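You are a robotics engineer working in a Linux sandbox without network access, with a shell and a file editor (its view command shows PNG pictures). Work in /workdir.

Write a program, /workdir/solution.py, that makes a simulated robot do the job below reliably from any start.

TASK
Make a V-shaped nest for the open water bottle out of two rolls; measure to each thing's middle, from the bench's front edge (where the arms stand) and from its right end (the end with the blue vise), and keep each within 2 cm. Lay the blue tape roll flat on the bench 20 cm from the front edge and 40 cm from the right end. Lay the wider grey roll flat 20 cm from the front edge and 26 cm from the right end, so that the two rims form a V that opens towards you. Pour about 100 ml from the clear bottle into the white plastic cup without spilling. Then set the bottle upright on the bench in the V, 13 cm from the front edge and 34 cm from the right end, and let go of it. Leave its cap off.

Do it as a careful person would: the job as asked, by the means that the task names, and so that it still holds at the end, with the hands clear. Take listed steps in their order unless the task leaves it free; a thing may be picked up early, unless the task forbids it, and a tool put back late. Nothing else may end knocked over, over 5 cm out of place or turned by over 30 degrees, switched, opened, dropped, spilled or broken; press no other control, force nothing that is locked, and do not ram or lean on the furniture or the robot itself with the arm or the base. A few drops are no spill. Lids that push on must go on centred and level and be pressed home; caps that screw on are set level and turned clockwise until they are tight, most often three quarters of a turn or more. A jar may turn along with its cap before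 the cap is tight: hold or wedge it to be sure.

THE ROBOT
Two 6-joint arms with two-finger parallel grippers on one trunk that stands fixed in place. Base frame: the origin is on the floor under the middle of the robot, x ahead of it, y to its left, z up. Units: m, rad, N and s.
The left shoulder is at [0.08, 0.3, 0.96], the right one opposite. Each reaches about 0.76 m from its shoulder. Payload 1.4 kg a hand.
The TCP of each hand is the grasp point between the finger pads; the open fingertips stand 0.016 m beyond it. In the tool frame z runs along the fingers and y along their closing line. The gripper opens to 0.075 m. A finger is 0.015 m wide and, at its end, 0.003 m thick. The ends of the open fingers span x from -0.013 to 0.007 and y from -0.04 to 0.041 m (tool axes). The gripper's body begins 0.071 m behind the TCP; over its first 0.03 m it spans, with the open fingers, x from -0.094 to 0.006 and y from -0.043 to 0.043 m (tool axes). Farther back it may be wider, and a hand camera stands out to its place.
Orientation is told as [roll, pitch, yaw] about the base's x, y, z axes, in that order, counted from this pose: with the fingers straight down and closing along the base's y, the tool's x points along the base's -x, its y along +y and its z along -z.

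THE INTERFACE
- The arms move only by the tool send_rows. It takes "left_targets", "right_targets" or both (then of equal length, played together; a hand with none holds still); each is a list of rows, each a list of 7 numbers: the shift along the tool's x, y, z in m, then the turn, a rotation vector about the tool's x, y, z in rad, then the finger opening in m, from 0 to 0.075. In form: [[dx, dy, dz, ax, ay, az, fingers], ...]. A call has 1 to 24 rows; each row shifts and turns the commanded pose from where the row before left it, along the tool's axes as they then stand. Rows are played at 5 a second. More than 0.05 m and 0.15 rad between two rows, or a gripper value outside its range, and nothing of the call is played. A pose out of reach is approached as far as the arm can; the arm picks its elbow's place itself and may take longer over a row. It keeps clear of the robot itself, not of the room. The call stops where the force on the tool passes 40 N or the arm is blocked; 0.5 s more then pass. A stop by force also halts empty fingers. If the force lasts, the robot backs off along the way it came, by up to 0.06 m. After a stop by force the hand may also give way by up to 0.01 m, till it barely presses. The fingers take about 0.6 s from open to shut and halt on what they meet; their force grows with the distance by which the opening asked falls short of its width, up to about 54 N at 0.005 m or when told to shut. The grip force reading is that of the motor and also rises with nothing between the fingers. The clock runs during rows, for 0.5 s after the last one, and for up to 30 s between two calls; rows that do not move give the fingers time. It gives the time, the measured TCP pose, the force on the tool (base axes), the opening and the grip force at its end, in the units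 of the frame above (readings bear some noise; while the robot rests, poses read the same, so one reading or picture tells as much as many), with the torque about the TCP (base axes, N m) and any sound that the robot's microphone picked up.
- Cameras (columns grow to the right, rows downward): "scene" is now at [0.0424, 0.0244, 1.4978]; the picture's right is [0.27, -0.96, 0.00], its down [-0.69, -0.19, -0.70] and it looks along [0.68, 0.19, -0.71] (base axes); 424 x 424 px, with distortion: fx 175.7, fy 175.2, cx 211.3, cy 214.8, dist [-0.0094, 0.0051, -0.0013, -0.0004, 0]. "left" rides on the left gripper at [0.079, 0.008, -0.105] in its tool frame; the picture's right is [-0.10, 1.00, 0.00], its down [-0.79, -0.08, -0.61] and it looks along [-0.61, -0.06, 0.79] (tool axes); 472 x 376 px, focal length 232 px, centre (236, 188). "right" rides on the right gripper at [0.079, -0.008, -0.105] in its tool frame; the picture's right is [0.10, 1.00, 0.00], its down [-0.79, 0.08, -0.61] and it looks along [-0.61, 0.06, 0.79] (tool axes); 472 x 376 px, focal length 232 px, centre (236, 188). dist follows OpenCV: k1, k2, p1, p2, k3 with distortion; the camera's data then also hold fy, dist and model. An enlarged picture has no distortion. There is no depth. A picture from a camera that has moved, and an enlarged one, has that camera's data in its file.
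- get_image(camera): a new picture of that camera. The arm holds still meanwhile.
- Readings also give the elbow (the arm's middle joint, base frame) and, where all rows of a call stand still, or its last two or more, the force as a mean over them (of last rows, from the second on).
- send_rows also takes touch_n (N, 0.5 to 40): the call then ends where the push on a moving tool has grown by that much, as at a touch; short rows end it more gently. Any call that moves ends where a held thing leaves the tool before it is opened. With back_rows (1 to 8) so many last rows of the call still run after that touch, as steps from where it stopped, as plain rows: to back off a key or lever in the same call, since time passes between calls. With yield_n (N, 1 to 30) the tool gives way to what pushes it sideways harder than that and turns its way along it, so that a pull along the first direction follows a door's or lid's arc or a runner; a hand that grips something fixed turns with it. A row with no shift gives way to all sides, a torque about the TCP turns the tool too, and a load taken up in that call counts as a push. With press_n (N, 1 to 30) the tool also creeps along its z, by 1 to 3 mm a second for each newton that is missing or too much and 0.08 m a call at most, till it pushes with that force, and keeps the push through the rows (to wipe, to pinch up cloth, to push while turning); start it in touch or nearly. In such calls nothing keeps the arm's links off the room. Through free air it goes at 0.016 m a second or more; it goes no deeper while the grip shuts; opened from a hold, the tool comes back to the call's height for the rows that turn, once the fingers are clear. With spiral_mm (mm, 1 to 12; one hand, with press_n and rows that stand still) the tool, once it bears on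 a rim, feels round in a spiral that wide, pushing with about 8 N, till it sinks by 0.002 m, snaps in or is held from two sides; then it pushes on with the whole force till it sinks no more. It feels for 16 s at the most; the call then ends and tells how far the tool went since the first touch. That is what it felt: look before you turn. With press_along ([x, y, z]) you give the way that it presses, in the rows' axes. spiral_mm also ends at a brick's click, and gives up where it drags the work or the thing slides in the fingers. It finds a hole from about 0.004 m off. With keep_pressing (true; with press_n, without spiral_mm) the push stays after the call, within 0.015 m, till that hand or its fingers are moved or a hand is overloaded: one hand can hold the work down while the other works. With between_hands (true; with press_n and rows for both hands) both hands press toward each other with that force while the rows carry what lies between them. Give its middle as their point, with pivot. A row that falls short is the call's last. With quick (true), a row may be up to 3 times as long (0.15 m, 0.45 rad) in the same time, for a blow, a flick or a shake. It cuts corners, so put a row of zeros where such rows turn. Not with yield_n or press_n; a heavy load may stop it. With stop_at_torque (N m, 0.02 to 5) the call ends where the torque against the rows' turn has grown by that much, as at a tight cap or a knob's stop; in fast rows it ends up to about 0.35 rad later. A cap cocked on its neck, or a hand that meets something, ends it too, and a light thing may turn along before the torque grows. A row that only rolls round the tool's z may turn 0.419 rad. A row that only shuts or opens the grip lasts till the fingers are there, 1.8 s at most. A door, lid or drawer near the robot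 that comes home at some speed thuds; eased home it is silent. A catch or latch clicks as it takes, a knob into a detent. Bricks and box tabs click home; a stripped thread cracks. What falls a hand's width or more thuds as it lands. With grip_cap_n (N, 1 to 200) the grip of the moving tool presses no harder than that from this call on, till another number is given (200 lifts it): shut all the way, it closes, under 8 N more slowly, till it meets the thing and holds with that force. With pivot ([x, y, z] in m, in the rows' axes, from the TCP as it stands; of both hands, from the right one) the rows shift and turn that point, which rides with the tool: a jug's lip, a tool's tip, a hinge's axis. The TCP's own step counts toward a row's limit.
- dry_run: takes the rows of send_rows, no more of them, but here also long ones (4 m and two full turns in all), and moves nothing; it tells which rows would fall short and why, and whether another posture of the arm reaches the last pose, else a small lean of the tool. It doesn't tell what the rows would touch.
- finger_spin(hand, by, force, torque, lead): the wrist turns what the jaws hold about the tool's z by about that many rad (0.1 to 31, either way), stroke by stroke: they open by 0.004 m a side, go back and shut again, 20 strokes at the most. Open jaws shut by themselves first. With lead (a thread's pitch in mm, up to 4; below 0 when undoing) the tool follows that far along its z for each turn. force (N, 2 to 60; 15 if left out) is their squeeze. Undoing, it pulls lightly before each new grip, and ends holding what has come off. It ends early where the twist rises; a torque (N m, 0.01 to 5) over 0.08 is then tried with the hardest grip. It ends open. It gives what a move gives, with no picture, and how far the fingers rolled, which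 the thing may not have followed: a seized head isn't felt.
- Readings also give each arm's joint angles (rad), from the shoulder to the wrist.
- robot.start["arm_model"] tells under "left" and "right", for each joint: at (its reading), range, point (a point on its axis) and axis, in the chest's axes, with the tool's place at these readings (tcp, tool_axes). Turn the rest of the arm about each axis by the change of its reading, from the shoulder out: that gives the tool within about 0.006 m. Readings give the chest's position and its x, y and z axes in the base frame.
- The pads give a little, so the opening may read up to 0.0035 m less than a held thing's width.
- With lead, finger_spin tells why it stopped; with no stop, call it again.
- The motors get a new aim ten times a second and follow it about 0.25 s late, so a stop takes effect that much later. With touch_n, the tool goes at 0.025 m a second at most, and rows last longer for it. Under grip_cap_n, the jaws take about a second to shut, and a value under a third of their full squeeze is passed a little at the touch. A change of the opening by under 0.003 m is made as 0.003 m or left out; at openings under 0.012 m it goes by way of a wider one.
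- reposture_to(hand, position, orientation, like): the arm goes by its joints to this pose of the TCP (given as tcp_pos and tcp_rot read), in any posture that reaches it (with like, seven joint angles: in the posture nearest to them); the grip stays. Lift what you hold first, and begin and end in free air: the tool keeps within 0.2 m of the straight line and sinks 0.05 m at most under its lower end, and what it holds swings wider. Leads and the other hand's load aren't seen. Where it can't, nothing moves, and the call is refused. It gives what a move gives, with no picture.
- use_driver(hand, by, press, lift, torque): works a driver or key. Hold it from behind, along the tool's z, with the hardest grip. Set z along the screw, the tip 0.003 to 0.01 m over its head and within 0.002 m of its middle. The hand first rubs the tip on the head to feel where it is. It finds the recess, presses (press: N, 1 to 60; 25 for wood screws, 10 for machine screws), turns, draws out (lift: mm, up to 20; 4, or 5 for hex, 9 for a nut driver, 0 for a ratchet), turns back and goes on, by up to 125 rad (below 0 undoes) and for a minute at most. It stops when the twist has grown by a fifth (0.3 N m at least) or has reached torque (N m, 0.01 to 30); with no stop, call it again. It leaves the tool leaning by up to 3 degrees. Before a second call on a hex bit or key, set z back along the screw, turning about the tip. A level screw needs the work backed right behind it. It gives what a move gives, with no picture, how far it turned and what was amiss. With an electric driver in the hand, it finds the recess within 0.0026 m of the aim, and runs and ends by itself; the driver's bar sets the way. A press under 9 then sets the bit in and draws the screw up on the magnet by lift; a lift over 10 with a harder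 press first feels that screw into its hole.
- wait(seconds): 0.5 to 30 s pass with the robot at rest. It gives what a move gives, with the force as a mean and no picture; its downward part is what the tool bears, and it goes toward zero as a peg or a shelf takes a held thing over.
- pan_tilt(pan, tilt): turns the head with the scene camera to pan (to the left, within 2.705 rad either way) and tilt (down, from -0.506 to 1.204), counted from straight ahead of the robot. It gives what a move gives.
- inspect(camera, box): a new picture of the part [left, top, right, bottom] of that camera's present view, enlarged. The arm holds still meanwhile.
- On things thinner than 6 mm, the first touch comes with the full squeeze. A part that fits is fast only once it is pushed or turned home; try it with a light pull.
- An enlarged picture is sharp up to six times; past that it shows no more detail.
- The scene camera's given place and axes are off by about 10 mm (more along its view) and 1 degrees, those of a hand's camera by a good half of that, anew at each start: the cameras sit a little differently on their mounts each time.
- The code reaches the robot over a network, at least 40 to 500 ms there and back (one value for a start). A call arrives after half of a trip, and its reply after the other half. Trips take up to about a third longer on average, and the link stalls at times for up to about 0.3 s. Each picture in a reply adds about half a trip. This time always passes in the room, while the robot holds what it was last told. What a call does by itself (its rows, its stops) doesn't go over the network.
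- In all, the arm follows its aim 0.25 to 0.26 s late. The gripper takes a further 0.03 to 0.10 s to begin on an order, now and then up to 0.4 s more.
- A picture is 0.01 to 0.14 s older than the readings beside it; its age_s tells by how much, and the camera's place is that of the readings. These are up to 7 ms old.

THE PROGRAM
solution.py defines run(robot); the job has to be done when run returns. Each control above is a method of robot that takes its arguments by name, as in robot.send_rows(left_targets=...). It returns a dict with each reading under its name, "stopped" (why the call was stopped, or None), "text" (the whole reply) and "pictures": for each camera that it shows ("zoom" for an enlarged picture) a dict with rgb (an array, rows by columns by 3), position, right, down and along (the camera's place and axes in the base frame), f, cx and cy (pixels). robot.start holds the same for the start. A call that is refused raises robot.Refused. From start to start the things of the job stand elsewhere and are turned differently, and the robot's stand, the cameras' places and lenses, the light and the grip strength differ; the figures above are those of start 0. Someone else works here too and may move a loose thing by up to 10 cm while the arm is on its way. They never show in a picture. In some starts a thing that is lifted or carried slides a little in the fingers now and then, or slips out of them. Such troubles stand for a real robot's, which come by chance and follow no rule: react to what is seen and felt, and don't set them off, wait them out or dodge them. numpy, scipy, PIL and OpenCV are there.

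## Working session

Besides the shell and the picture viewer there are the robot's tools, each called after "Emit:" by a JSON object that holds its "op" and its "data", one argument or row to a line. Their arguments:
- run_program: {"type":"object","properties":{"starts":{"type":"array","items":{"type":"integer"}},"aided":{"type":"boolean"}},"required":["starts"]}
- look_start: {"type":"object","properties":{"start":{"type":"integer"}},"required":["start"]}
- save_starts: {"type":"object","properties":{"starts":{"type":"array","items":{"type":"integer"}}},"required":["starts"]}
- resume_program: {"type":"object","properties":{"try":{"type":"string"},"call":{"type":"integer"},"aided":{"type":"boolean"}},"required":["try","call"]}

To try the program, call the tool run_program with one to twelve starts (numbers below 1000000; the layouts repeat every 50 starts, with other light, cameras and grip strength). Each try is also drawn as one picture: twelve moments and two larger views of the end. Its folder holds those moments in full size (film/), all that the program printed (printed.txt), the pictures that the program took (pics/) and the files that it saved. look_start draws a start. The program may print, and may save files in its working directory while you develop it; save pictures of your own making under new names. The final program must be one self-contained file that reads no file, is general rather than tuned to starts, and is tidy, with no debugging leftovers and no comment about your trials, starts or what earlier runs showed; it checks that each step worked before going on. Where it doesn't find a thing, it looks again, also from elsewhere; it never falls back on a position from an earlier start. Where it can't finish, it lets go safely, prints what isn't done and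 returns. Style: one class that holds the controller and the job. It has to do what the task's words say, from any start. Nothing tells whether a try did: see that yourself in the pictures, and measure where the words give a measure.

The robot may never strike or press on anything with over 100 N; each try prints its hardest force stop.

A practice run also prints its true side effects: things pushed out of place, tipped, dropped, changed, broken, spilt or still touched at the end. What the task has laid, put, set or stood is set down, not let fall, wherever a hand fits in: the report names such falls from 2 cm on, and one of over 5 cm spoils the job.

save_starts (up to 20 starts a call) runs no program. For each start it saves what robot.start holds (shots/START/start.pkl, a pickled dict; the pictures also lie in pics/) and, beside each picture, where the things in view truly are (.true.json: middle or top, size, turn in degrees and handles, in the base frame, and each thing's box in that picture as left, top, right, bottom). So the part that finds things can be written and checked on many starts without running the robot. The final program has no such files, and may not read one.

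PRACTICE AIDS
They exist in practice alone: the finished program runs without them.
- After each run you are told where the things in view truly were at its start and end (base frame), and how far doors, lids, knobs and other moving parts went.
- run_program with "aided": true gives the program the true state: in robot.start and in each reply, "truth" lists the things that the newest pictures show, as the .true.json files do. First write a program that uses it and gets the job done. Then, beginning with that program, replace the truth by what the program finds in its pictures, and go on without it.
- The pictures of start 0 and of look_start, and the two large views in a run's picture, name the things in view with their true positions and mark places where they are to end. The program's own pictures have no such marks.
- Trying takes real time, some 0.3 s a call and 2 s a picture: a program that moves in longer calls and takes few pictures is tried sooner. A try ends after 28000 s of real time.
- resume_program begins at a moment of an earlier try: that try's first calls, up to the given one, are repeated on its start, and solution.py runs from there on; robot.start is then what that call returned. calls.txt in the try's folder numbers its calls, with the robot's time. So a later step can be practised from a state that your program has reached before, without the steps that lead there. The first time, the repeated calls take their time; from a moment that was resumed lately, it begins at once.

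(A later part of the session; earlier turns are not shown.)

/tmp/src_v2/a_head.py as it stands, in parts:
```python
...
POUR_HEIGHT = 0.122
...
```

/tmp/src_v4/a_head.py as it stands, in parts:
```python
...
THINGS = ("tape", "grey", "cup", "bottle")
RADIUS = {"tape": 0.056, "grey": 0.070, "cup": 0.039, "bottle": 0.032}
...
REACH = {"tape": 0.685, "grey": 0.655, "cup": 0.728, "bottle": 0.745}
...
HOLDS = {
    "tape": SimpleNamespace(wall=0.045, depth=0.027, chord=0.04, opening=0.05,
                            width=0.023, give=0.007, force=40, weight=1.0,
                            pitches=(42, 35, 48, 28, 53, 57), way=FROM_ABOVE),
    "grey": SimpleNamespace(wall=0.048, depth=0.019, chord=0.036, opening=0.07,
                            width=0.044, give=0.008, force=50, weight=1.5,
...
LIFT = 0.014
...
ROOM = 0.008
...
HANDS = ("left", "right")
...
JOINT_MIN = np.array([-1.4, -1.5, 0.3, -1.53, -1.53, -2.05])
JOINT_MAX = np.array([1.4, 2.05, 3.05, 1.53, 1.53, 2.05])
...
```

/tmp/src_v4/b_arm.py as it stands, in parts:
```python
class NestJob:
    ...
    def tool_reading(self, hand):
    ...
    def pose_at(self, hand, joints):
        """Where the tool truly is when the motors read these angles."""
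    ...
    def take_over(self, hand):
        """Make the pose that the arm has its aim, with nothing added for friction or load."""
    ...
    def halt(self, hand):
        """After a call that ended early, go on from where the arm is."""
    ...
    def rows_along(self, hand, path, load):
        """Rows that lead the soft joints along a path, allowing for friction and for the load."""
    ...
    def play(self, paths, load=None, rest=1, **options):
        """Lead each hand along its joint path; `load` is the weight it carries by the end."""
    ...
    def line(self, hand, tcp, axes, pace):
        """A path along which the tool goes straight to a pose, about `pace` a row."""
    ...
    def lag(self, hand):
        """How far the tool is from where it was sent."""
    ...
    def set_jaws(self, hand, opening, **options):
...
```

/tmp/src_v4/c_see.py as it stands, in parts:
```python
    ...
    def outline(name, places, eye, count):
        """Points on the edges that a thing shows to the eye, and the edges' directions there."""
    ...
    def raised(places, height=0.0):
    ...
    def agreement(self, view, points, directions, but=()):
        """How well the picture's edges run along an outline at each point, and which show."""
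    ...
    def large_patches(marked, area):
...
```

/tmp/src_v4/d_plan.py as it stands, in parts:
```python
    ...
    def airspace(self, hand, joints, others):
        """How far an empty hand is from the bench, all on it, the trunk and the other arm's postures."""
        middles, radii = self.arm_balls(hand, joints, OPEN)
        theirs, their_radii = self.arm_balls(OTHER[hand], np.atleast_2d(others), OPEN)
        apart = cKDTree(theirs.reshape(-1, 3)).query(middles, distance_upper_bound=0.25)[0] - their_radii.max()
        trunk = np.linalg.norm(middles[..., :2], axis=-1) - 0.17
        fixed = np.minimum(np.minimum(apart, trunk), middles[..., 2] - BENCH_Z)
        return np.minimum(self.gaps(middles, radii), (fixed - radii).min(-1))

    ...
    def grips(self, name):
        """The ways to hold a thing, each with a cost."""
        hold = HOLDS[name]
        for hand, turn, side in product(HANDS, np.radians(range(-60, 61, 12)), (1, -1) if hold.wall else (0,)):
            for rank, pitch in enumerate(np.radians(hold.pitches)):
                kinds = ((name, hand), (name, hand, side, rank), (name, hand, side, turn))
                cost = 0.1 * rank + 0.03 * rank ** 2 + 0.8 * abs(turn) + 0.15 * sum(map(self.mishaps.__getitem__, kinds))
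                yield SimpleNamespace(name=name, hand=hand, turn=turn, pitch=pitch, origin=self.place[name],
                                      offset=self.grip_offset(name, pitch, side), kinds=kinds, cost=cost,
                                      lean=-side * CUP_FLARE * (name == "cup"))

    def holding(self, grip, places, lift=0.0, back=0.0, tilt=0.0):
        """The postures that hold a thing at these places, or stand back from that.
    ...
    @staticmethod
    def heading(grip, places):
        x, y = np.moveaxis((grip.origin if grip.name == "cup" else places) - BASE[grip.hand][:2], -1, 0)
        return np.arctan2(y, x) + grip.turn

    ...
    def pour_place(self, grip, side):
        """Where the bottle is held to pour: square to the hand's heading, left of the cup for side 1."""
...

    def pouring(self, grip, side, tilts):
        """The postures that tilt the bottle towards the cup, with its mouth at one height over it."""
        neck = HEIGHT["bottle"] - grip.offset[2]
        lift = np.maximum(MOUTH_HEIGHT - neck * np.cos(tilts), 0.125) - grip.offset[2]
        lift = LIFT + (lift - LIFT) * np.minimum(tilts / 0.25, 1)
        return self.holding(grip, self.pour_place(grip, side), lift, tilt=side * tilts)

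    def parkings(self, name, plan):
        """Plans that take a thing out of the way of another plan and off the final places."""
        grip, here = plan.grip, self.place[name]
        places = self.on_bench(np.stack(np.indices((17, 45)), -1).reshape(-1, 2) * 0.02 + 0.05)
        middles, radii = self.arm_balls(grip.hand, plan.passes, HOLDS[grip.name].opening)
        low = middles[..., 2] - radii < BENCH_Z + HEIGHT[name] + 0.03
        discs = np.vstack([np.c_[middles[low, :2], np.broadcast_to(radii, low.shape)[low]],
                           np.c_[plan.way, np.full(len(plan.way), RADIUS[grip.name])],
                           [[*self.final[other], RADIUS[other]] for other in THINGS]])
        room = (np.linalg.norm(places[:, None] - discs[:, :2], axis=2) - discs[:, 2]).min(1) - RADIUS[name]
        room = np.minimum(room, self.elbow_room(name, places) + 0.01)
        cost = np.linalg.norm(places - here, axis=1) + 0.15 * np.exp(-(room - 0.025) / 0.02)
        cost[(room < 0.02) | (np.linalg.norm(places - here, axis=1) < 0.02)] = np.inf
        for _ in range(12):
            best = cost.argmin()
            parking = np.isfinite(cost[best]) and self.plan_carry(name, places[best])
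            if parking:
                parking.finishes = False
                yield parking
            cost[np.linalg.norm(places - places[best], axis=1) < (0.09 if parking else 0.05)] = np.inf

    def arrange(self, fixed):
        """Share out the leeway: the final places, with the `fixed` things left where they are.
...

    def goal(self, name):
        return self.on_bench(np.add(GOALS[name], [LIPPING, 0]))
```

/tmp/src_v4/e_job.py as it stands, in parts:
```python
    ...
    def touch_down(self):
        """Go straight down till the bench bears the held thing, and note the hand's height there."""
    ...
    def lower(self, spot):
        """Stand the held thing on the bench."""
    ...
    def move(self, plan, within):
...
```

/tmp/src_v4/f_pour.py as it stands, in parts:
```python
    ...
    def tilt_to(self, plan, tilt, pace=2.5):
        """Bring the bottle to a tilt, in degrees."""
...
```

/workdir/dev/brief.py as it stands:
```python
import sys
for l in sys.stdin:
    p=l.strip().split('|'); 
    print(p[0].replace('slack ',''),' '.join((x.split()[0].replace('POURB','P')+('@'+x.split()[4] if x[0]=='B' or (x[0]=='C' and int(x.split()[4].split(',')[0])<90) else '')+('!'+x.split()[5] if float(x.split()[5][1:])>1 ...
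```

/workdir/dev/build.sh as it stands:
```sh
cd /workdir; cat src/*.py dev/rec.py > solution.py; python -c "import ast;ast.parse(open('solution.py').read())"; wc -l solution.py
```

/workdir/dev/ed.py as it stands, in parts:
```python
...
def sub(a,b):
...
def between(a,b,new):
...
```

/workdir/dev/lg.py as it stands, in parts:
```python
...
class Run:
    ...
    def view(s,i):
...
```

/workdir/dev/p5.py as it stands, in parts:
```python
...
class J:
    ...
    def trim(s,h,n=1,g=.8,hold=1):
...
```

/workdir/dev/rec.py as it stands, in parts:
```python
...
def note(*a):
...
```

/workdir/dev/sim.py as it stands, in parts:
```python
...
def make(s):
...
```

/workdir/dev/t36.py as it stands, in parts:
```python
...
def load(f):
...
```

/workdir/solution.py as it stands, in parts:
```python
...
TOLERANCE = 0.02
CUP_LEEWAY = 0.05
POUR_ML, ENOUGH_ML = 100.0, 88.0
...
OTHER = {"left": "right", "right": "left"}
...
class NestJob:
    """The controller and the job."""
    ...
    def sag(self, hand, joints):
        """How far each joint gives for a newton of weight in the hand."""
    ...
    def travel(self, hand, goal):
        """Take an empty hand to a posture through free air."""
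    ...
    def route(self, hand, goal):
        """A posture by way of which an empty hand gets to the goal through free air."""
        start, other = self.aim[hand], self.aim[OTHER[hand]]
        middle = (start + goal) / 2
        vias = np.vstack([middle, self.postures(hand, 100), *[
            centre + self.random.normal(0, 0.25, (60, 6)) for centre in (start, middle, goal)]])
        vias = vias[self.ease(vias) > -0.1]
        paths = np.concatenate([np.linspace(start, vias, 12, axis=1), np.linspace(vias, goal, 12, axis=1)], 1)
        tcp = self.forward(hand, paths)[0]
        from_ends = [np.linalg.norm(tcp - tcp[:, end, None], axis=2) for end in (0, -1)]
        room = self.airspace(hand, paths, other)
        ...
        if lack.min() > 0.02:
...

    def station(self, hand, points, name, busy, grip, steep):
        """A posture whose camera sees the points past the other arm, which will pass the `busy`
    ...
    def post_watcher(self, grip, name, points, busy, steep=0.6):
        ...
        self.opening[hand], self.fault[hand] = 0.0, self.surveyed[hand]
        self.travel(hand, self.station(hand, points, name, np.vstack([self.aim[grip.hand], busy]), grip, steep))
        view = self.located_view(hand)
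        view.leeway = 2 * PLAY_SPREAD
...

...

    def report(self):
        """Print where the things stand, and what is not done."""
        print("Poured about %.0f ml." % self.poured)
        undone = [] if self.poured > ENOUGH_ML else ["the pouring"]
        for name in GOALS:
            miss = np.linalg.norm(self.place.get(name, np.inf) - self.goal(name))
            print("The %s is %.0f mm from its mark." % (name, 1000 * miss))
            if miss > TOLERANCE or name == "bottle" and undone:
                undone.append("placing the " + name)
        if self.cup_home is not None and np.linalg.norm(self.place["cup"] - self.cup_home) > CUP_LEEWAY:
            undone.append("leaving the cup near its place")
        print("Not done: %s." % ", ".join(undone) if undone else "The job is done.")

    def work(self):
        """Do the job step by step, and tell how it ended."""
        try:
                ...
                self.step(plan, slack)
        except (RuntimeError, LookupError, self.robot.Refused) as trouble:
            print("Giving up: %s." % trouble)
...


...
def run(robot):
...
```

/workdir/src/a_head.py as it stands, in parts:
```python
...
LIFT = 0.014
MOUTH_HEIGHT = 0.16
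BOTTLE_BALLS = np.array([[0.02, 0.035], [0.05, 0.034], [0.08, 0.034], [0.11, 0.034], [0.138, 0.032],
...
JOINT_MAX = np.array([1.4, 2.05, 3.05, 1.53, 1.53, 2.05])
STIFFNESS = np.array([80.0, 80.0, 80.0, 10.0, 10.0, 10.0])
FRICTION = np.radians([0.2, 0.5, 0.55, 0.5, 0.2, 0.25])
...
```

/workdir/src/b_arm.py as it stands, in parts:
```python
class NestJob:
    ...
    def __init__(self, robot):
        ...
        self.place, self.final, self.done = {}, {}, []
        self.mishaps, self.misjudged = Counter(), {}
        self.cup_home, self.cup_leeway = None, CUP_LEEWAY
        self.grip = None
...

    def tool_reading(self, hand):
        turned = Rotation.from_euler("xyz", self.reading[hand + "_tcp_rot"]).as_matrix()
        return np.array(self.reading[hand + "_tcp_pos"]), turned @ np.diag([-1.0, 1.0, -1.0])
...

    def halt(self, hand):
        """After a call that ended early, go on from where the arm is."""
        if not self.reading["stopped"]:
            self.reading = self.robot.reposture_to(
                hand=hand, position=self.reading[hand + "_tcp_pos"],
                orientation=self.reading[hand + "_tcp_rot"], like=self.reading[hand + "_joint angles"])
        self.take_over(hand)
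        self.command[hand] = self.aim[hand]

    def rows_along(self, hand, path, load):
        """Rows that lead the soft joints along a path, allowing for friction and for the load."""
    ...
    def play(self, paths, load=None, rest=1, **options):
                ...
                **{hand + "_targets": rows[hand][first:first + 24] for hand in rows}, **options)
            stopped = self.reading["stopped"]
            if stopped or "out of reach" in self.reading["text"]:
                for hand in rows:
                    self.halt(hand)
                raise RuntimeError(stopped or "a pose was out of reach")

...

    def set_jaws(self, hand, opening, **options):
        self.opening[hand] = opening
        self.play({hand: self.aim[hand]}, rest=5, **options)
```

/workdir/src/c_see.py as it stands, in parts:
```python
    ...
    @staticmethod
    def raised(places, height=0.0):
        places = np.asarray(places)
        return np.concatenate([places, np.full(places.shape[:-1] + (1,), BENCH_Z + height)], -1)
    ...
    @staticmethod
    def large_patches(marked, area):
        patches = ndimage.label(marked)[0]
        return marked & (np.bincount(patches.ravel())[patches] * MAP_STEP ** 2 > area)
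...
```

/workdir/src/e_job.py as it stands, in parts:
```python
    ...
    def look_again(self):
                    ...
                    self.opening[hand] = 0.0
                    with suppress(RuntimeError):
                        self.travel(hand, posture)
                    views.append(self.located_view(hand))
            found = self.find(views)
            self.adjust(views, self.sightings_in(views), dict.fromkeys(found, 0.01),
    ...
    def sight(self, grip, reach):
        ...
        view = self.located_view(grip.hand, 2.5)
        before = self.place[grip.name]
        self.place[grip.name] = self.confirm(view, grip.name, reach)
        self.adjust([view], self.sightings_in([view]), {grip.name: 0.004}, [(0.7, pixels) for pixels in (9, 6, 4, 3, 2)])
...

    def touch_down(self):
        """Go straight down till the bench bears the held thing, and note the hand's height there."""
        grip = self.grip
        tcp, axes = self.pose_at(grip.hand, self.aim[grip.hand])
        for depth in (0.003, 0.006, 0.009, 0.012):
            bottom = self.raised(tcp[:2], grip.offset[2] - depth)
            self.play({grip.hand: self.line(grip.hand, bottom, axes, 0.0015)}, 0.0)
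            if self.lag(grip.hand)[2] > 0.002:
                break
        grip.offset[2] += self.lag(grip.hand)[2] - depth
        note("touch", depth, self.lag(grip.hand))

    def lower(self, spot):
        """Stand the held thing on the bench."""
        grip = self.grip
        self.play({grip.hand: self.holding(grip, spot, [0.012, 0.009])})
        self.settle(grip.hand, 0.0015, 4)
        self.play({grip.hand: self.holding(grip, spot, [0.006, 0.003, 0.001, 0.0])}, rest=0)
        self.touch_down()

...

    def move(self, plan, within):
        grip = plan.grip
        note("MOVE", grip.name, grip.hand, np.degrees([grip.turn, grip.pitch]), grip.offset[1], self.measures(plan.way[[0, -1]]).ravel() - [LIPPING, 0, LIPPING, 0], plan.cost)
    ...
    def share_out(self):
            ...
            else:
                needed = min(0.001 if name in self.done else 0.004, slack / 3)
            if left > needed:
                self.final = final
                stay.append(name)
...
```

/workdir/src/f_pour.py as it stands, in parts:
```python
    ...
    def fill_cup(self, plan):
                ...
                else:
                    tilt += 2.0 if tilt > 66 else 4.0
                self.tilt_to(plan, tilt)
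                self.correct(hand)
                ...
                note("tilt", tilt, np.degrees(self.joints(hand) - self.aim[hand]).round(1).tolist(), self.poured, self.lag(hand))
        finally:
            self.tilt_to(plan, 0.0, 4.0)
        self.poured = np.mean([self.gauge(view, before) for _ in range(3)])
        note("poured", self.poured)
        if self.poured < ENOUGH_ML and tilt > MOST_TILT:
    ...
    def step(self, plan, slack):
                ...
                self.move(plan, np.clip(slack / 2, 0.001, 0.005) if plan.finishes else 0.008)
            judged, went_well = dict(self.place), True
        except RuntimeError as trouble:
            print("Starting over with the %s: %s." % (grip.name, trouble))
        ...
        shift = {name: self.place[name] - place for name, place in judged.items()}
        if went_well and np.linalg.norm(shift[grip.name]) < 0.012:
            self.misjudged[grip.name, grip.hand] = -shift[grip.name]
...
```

```bash
cd /workdir && cat > /tmp/e2.py <<'EOF'
from ed import *
between('    def halt(self, hand):','    def rows_along(','''    def halt(self, hand):
        """Have the robot and the program both go on from where the arm is."""
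        self.take_over(hand)
        self.command[hand] = self.aim[hand]
        with suppress(self.robot.Refused):
            self.reading = self.robot.reposture_to(
                hand=hand, position=self.reading[hand + "_tcp_pos"],
                orientation=self.reading[hand + "_tcp_rot"], like=self.reading[hand + "_joint angles"])

''')
sub('''            stopped = self.reading["stopped"]
            if stopped or "out of reach" in self.reading["text"]:
                for hand in rows:
                    self.halt(hand)
''','''            stopped = self.reading["stopped"] or ""
            if stopped or "out of reach" in self.reading["text"]:
                for hand in rows:
                    if self.load[hand] and "blocked" in stopped:
                        # The robot has dropped the lead that bore the load, and the arm is sinking.
                        self.command[hand], self.trim[hand] = self.aim[hand], np.zeros(6)
                    else:
                        self.halt(hand)
''')
between('    def touch_down(self):','    def lower(self, spot):','''    def touch_down(self):
        """Go straight down till the bench bears the held thing.

        The joints' friction can feel like the bench, so the higher the hand still is above where
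        it took the thing, the harder it pushes before it believes in a touch.
        """
        grip, height = self.grip, np.inf
        tcp, axes = self.pose_at(grip.hand, self.aim[grip.hand])
        for depth in np.arange(1, 7) * 0.003:
            bottom = self.raised(tcp[:2], grip.offset[2] - depth)
            self.play({grip.hand: self.line(grip.hand, bottom, axes, 0.0015)}, 0.0)
            push = self.lag(grip.hand)[2]
            earlier, height = height, push - depth
            if earlier - height < 0.001 and push > min(0.003 + 2 * max(height, 0.0), 0.014):
                break
        grip.offset[2] += height
        note("touch", depth, self.lag(grip.hand))

''')
sub('''                with suppress(RuntimeError):
                    self.touch_down()
''','''                with suppress(RuntimeError):
                    self.touch_down()
            self.halt(self.grip.hand)
''')
between('    def pouring(self, grip, side, tilts):','    def parkings(','''    def pouring(self, grip, side, tilts):
        """The postures that raise the bottle and tilt it towards the cup."""
        lift = np.interp(tilts, (0.0, 0.4), (LIFT, POUR_HEIGHT - grip.offset[2]))
        return self.holding(grip, self.pour_place(grip, side), lift, tilt=side * tilts)

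''')
sub('MOUTH_HEIGHT = 0.16','POUR_HEIGHT = 0.14')
sub('''                    tilt += 2.0 if tilt > 66 else 4.0
''','''                    tilt += np.interp(tilt, (62, 76), (4.0, 1.5))
''')
sub('''        finally:
            self.tilt_to(plan, 0.0, 4.0)
''','''        finally:
            self.load[hand] = self.load[hand] or HOLDS["bottle"].weight
            self.tilt_to(plan, 0.0, 4.0)
''')
sub('''                needed = min(0.001 if name in self.done else 0.004, slack / 3)
''','''                needed = min(0.001 if name in self.done else 0.004, slack / 3)
            needed -= 0.0005 * max(self.set_downs[name] - 2, 0)
''')
sub('''        self.mishaps, self.misjudged = Counter(), {}
''','''        self.mishaps, self.set_downs, self.misjudged = Counter(), Counter(), {}
''')
sub('''            judged, went_well = dict(self.place), True
''','''            self.set_downs[grip.name] += plan.finishes
            judged, went_well = dict(self.place), True
''')
sub('np.linalg.norm(shift[grip.name]) < 0.012:','np.linalg.norm(shift[grip.name]) < 0.008:')
EOF
export PYTHONPATH=dev:$PYTHONPATH; python /tmp/e2.py && sh dev/build.sh && python - <<'EOF'
from sim import *
for s in (0,3,4,7,11,13,30):
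    j=make(s); print(s,(1e3*(j.place['cup']-j.goal('tape'))).round(),'slack %.1f'%(j.arrange(())[1]*1e3))
EOF
```

```text
1570 solution.py
0 [24. 15.] slack 0.8
3 [21.  0.] slack -1.5
4 [17. 39.] slack 5.3
7 [29. 25.] slack 3.8
11 [ 1. 34.] slack 2.7
13 [30. 33.] slack 5.6
30 [41. -9.] slack 2.5
```

```bash
cd /workdir && awk '$1>=346 && $1<=352' runs/018_start317/notes.txt | cut -c1-120; cat runs/018_start*/notes.txt | awk '$2=="confirm"{m=$5-($6-0.15<0.6?$6-0.15:0.6); if ($5-0.2<m) m=$5-0.2; n[$4]++; if (m<0.08) print $0, m} END{for(k in n) print k,n[k]}' | cut -c1-100 | head -40; grep -h " find " runs/018_start*/notes.txt | awk '{if(!($3 in mn)||$5<mn[$3]) mn[$3]=$5; if ($4==2) print} END{for(k in mn) print k,mn[k]}' | tail -50 | cut -c1-80 | column -c 200
```

```text
351 touch 0.003 [-0.6,0.6,5.4]
352 confirm right grey 0.889 0.8751 [-2.0,0.0]
352 confirm right bottle 0.122 0.2807 [14.0,14.0]
352 TROUBLE the bottle is not where it was
31 confirm left bottle 0.3562 0.4401 [-14.0,2.0] 0.0661
1078 confirm right tape -0.01984 0.9229 [-14.0,14.0] -0.61984
86 confirm right cup -0.02884 0.6761 [12.0,-4.0] -0.55494
176 confirm right cup 0.5725 0.6476 [4.0,-2.0] 0.0749
100 confirm left cup 0.6015 0.736 [0.0,-2.0] 0.0155
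352 confirm right bottle 0.122 0.2807 [14.0,14.0] -0.078
31 confirm right cup 0.0895 0.7608 [-6.0,-2.0] -0.5105
tape 587
grey 397
cup 546
bottle 292bash: column: command not found
```

```bash
cd /workdir && grep -h " find " runs/018_start*/notes.txt | awk '$4>2{if(!($3 in mn)||$5<mn[$3]) mn[$3]=$5} $4==2{s=s" "$3":"substr($5,1,4)} $4>6&&$1>30{x++} END{for(k in mn) print k,mn[k]; print s; print x}'; awk 'length>112{print FILENAME": "FNR": "length}' src/*.py | wc -l; python -c "import black" ; python -c "import pyflakes"; python -c "import pycodestyle"
```

```text
tape 0.5378
grey 0.6289
cup 0.5
bottle 0.4628
 bottle:0.36 tape:0.92 grey:0.75 cup:0.68 bottle:0.44 tape:0.83 grey:0.76 cup:0.66 bottle:0.66 tape:0.93 grey:0.54 cup:0.65 bottle:0.51 tape:0.94 grey:0.48 cup:0.70 bottle:0.47 tape:0.87 grey:0.37 cup:0.66 bottle:0.43 tape:0.73 grey:0.87 cup:0.71 bottle:0.48 tape:0.62 grey:0.64 cup:0.37 bottle:0.66 tape:0.65 grey:0.83 cup:0.70 bottle:0.40 tape:0.93 grey:0.84 cup:0.36 bottle:0.43 tape:0.94 grey:0.38 cup:0.81 bottle:0.71 tape:0.92 grey:0.43 cup:0.75 bottle:0.44 tape:0.87 grey:0.83 cup:0.63 bottle:0.64 tape:0.95 grey:0.38 cup:0.74 bottle:0.42 tape:0.58 grey:0.86 cup:0.73
4
12Traceback (most recent call last):
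  File "<string>", line 1, in <module>
    import black
ModuleNotFoundError: No module named 'black'
Traceback (most recent call last):
  File "<string>", line 1, in <module>
    import pyflakes
ModuleNotFoundError: No module named 'pyflakes'
Traceback (most recent call last):
  File "<string>", line 1, in <module>
    import pycodestyle
ModuleNotFoundError: No module named 'pycodestyle'
```

```bash
cd /workdir && cat > /tmp/e3.py <<'EOF'
from ed import *
sub('''        self.travel(hand, self.station(hand, points, name, np.vstack([self.aim[grip.hand], busy]), grip, steep))
''','''        busy = np.vstack([self.aim[grip.hand], busy])
        commanded = busy + HOLDS[grip.name].weight * self.sag(grip.hand, busy)
        self.travel(hand, self.station(hand, points, name, np.vstack([commanded, busy]), grip, steep))
''')
sub('''        start, other = self.aim[hand], self.aim[OTHER[hand]]
''','''        start, other = self.aim[hand], [self.aim[OTHER[hand]], self.command[OTHER[hand]]]
''')
between('    def report(self):','    def work(self):','''    def report(self):
        """Print where the things stand, and what is not done."""
        print("Poured about %.0f ml." % self.poured)
        misses = {name: np.linalg.norm(self.place[name] - self.goal(name))
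                  for name in GOALS if name in self.place}
        for name, miss in misses.items():
            print("The %s is %.0f mm from its mark." % (name, 1000 * miss))
        undone = ["placing the " + name for name in GOALS if misses.get(name, np.inf) > TOLERANCE]
        if self.poured <= ENOUGH_ML:
            undone.append("pouring")
        if self.cup_home is not None and np.linalg.norm(self.place["cup"] - self.cup_home) > CUP_LEEWAY:
            undone.append("leaving the cup near its place")
        print("Not done: %s." % ", ".join(undone) if undone else "The job is done.")

''')
sub('except (RuntimeError, LookupError, self.robot.Refused) as trouble:','except (RuntimeError, LookupError, ValueError, cv2.error, self.robot.Refused) as trouble:')
EOF
export PYTHONPATH=dev:$PYTHONPATH; python /tmp/e3.py; cat > dev/final.py <<'EOF'
# builds the final program from src/*.py: no notes, no DEV lines
import ast,glob,sys
s=''.join(open(f).read() for f in sorted(glob.glob('/workdir/src/*.py')))
drop=set()
for n in ast.walk(ast.parse(s)):
    if isinstance(n,ast.Expr) and isinstance(n.value,ast.Call) and getattr(n.value.func,'id','')=='note': drop|=set(range(n.lineno,n.end_lineno+1))
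L=[l for i,l in enumerate(s.split('\n'),1) if i not in drop and not l.rstrip().endswith('# DEV')]
s='\n'.join(L).rstrip()+'\n\n\ndef run(robot):\n    NestJob(robot).work()\n'
t=ast.parse(s); open(sys.argv[1] if len(sys.argv)>1 else '/workdir/solution.py','w').write(s)
names=[n for n in ast.walk(t) if isinstance(n,ast.Name)]; used={n.id for n in names if isinstance(n.ctx,ast.Load)}; attrs={n.attr for n in ast.walk(t) if isinstance(n,ast.Attribute) and isinstance(n.ctx,ast.Load)}
for n in t.body:
    if isinstance(n,(ast.Import,ast.ImportFrom)): [print('unused import',a.name) for a in n.names if (a.asname or a.name) not in used]
    if isinstance(n,ast.Assign): [print('unused',x.id) for x in ast.walk(n) if isinstance(x,ast.Name) and isinstance(x.ctx,ast.Store) and x.id not in used]
for f in ast.walk(t):
    if isinstance(f,ast.FunctionDef):
        ld={n.id for n in ast.walk(f) if isinstance(n,ast.Name) and isinstance(n.ctx,ast.Load)}
        for v in {n.id for n in ast.walk(f) if isinstance(n,ast.Name) and isinstance(n.ctx,ast.Store)}|{a.arg for a in f.args.args}:
            if v not in ld and v!='_': print('unused local',f.name,v)
        if f.name not in attrs|used|{'run','__init__'}: print('unused function',f.name)
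        if not ast.get_docstring(f) and f.col_offset==4 and f.name!='__init__': print('no doc',f.name)
for i,l in enumerate(s.split('\n'),1):
    if len(l)>110: print(i,len(l),l.strip())
print(len(s.split('\n')),'lines')
EOF
python dev/final.py /tmp/final.py
```

```text
no doc tool_reading
no doc set_jaws
no doc raised
no doc large_patches
no doc heading
no doc goal
unused local sight before
no doc move
628 116 np.repeat(list(names.values()), 2), np.repeat([view.leeway for view in views], 6)])
785 114 return (np.minimum(joints - JOINT_MIN, JOINT_MAX - joints) - [0.06, 0.06, 0.15, 0.06, 0.06, 0.06]).min(-1)
791 111 apart = cKDTree(theirs.reshape(-1, 3)).query(middles, distance_upper_bound=0.25)[0] - their_radii.max()
798 119 drawn = self.random.uniform([-0.5, -0.8, 0.5, -0.3, -1.3, -1.95], [1.1, 1.0, 2.3, 1.45, 1.3, 1.95], (count, 6))
840 113 clear = np.linalg.norm(points + share[..., None] * sight - middles[:, None], axis=2) > radii[:, None]
862 111 for hand, turn, side in product(HANDS, np.radians(range(-60, 61, 12)), (1, -1) if hold.wall else (0,)):
865 121 cost = 0.1 * rank + 0.03 * rank ** 2 + 0.8 * abs(turn) + 0.15 * sum(map(self.mishaps.__getitem__, kinds))
902 116 return np.where((room < ROOM) | (ease < 0), np.inf, np.exp((ROOM - room) / 0.008) * 2 + np.exp(-ease / 0.1))
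1022 113 radii, reach, now = (np.array([table[name] for name in THINGS]) for table in (RADIUS, REACH, self.place))
1112 114 return self.agreement(view, *self.outline(name, self.place[name], view.eye, 24), (name,))[1].mean() > 0.35
1147 121 self.adjust([view], self.sightings_in([view]), {grip.name: 0.004}, [(0.7, pixels) for pixels in (9, 6, 4, 3, 2)])
1527 lines
```

```bash
cd /workdir && cat > /tmp/e4.py <<'EOF'
from ed import *
sub('''np.repeat(list(names.values()), 2), np.repeat([view.leeway for view in views], 6)])''','''np.repeat(list(names.values()), 2),
                                 np.repeat([view.leeway for view in views], 6)])''')
sub('''        return (np.minimum(joints - JOINT_MIN, JOINT_MAX - joints) - [0.06, 0.06, 0.15, 0.06, 0.06, 0.06]).min(-1)
''','''        return (np.minimum(joints - JOINT_MIN, JOINT_MAX - joints) - JOINT_MARGIN).min(-1)
''')
sub('''STIFFNESS = ''','''JOINT_MARGIN = np.array([0.06, 0.06, 0.15, 0.06, 0.06, 0.06])
STIFFNESS = ''')
sub('''        apart = cKDTree(theirs.reshape(-1, 3)).query(middles, distance_upper_bound=0.25)[0] - their_radii.max()
''','''        nearest = cKDTree(theirs.reshape(-1, 3)).query(middles, distance_upper_bound=0.25)[0]
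''')
sub('np.minimum(np.minimum(apart, trunk), middles','np.minimum(np.minimum(nearest - their_radii.max(), trunk), middles')
sub('''        drawn = self.random.uniform([-0.5, -0.8, 0.5, -0.3, -1.3, -1.95], [1.1, 1.0, 2.3, 1.45, 1.3, 1.95], (count, 6))
''','''        drawn = self.random.uniform([-0.5, -0.8, 0.5, -0.3, -1.3, -1.95],
                                    [1.1, 1.0, 2.3, 1.45, 1.3, 1.95], (count, 6))
''')
sub('''            clear = np.linalg.norm(points + share[..., None] * sight - middles[:, None], axis=2) > radii[:, None]
            seen = clear.all(0) &''','''            apart = np.linalg.norm(points + share[..., None] * sight - middles[:, None], axis=2)
            seen = (apart > radii[:, None]).all(0) &''')
sub('''        hold = HOLDS[name]
        for hand, turn, side in product(HANDS, np.radians(range(-60, 61, 12)), (1, -1) if hold.wall else (0,)):
''','''        hold = HOLDS[name]
        sides = (1, -1) if hold.wall else (0,)
        for hand, turn, side in product(HANDS, np.radians(range(-60, 61, 12)), sides):
''')
sub('''                cost = 0.1 * rank + 0.03 * rank ** 2 + 0.8 * abs(turn) + 0.15 * sum(map(self.mishaps.__getitem__, kinds))
''','''                mishaps = sum(self.mishaps[kind] for kind in kinds)
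                cost = 0.1 * rank + 0.03 * rank ** 2 + 0.8 * abs(turn) + 0.15 * mishaps
''')
sub('''        return np.where((room < ROOM) | (ease < 0), np.inf, np.exp((ROOM - room) / 0.008) * 2 + np.exp(-ease / 0.1))
''','''        cost = 2 * np.exp((ROOM - room) / 0.008) + np.exp(-ease / 0.1)
        return np.where((room < ROOM) | (ease < 0), np.inf, cost)
''')
sub('''        radii, reach, now = (np.array([table[name] for name in THINGS]) for table in (RADIUS, REACH, self.place))
''','''        radii, reach, now = (np.array([table[name] for name in THINGS])
                             for table in (RADIUS, REACH, self.place))
''')
sub('''        return self.agreement(view, *self.outline(name, self.place[name], view.eye, 24), (name,))[1].mean() > 0.35
''','''        seen = self.agreement(view, *self.outline(name, self.place[name], view.eye, 24), (name,))[1]
        return seen.mean() > 0.35
''')
sub('''{grip.name: 0.004}, [(0.7, pixels) for pixels in (9, 6, 4, 3, 2)])''','''{grip.name: 0.004},
                    [(0.7, pixels) for pixels in (9, 6, 4, 3, 2)])''')
sub('''        before = self.place[grip.name]
''','''        before = self.place[grip.name]  # DEV
''')
for head,doc in (('    def tool_reading(self, hand):\n',"The TCP and the tool's axes as the robot reads them."),
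  ('    def set_jaws(self, hand, opening, **options):\n',"Open or shut the jaws, and give them time."),
  ('    def raised(places, height=0.0):\n',"The points at a height above places on the bench."),
  ('    def large_patches(marked, area):\n',"The marked cells of the map that hang together over more than an area."),
  ('    def heading(grip, places):\n',"The direction in which the fingers point, seen from above."),
  ('    def goal(self, name):\n',"The place that the task names for a thing."),
  ('    def move(self, plan, within):\n',"Take a thing to the end of the plan's way, and leave it `within` so much of that.")):
    sub(head,head+'        """%s"""\n'%doc)
EOF
export PYTHONPATH=dev:$PYTHONPATH OMP_NUM_THREADS=1 OPENBLAS_NUM_THREADS=1; python /tmp/e4.py; python dev/final.py /tmp/final.py; sh dev/build.sh; (timeout 560 python dev/sim.py 4 5 6 7 10 14 15 16 18 19 20 21 23 24 25 26 27 28 29 31 32 33 34 35 | python dev/brief.py)
```

```text
1542 lines
1589 solution.py
4 (33s) 5.3 Cl Bl@66,730 Tl Gr Pl
5 (21s) 11.6 Cl Bl@126,730 Tl Gr Pl
6 (18s) 7.5 Cr Bl@146,750 Tl Gr Pl
7 (22s) 3.8 Bl@126,730 Cl Tl Gr Pl
10 (18s) 13.1 Br@345,390 Tl Gr Pl!c1.9
14 (20s) 12.4 Bl@146,730 Cl Tl Gr Pl
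15 (24s) 10.4 Cl Br@45,270 Tl Gr Pl
16 (34s) 12.8 Cl Br@45,270 Tl!c1.7 Gr Pl
18 (23s) 13.0 Bl@45,270 Tl Gr Pl
19 (20s) 7.8 Bl@126,730 Cl Tl Gr Pl
20 (29s) 8.0 Cl Bl@146,730 Tl Gr Pl
21 (17s) 12.4 Bl@66,730 Cl Tl Gr Pl
23 (17s) 8.7 Cl Bl@306,570 Tl Gr Pl
24 (43s) 12.8 Cl Bl@45,270 Tl!c3.7 Gr!c1.8 Pl
25 (16s) 7.3 Cl Bl@346,570 Tl Gr Pl
26 (13s) 12.9 Cl Bl@45,750 Tl Gr Pl!c1.7
27 (14s) 12.6 Cl Bl@126,750 Tl Gr Pl
28 (18s) 12.6 Cl Br@45,270 Tl Gr Pl
29 (65s) 12.6 Bl@86,730 Cl@45,250 Tl Gr!c1.9 Cl Pl
31 (20s) 9.9 Bl@66,730 Cl Tl Gr Pl
32 (30s) 8.2 Cl Bl@145,750 Tl!c1.8 Gr Pl
33 (21s) 12.1 Bl@66,730 Cl Tl Gr Pl
34 (71s) 13.1 Br@66,710 Cr@45,250 Tl Gr Pl!c2.0 Cr
35 (19s) 12.8 Br@345,430 Tl Gr Pl!c2.5
```

```bash
cd /workdir
rm -rf /tmp/src_v5; cp -r src /tmp/src_v5
```

```text
(no output)
```

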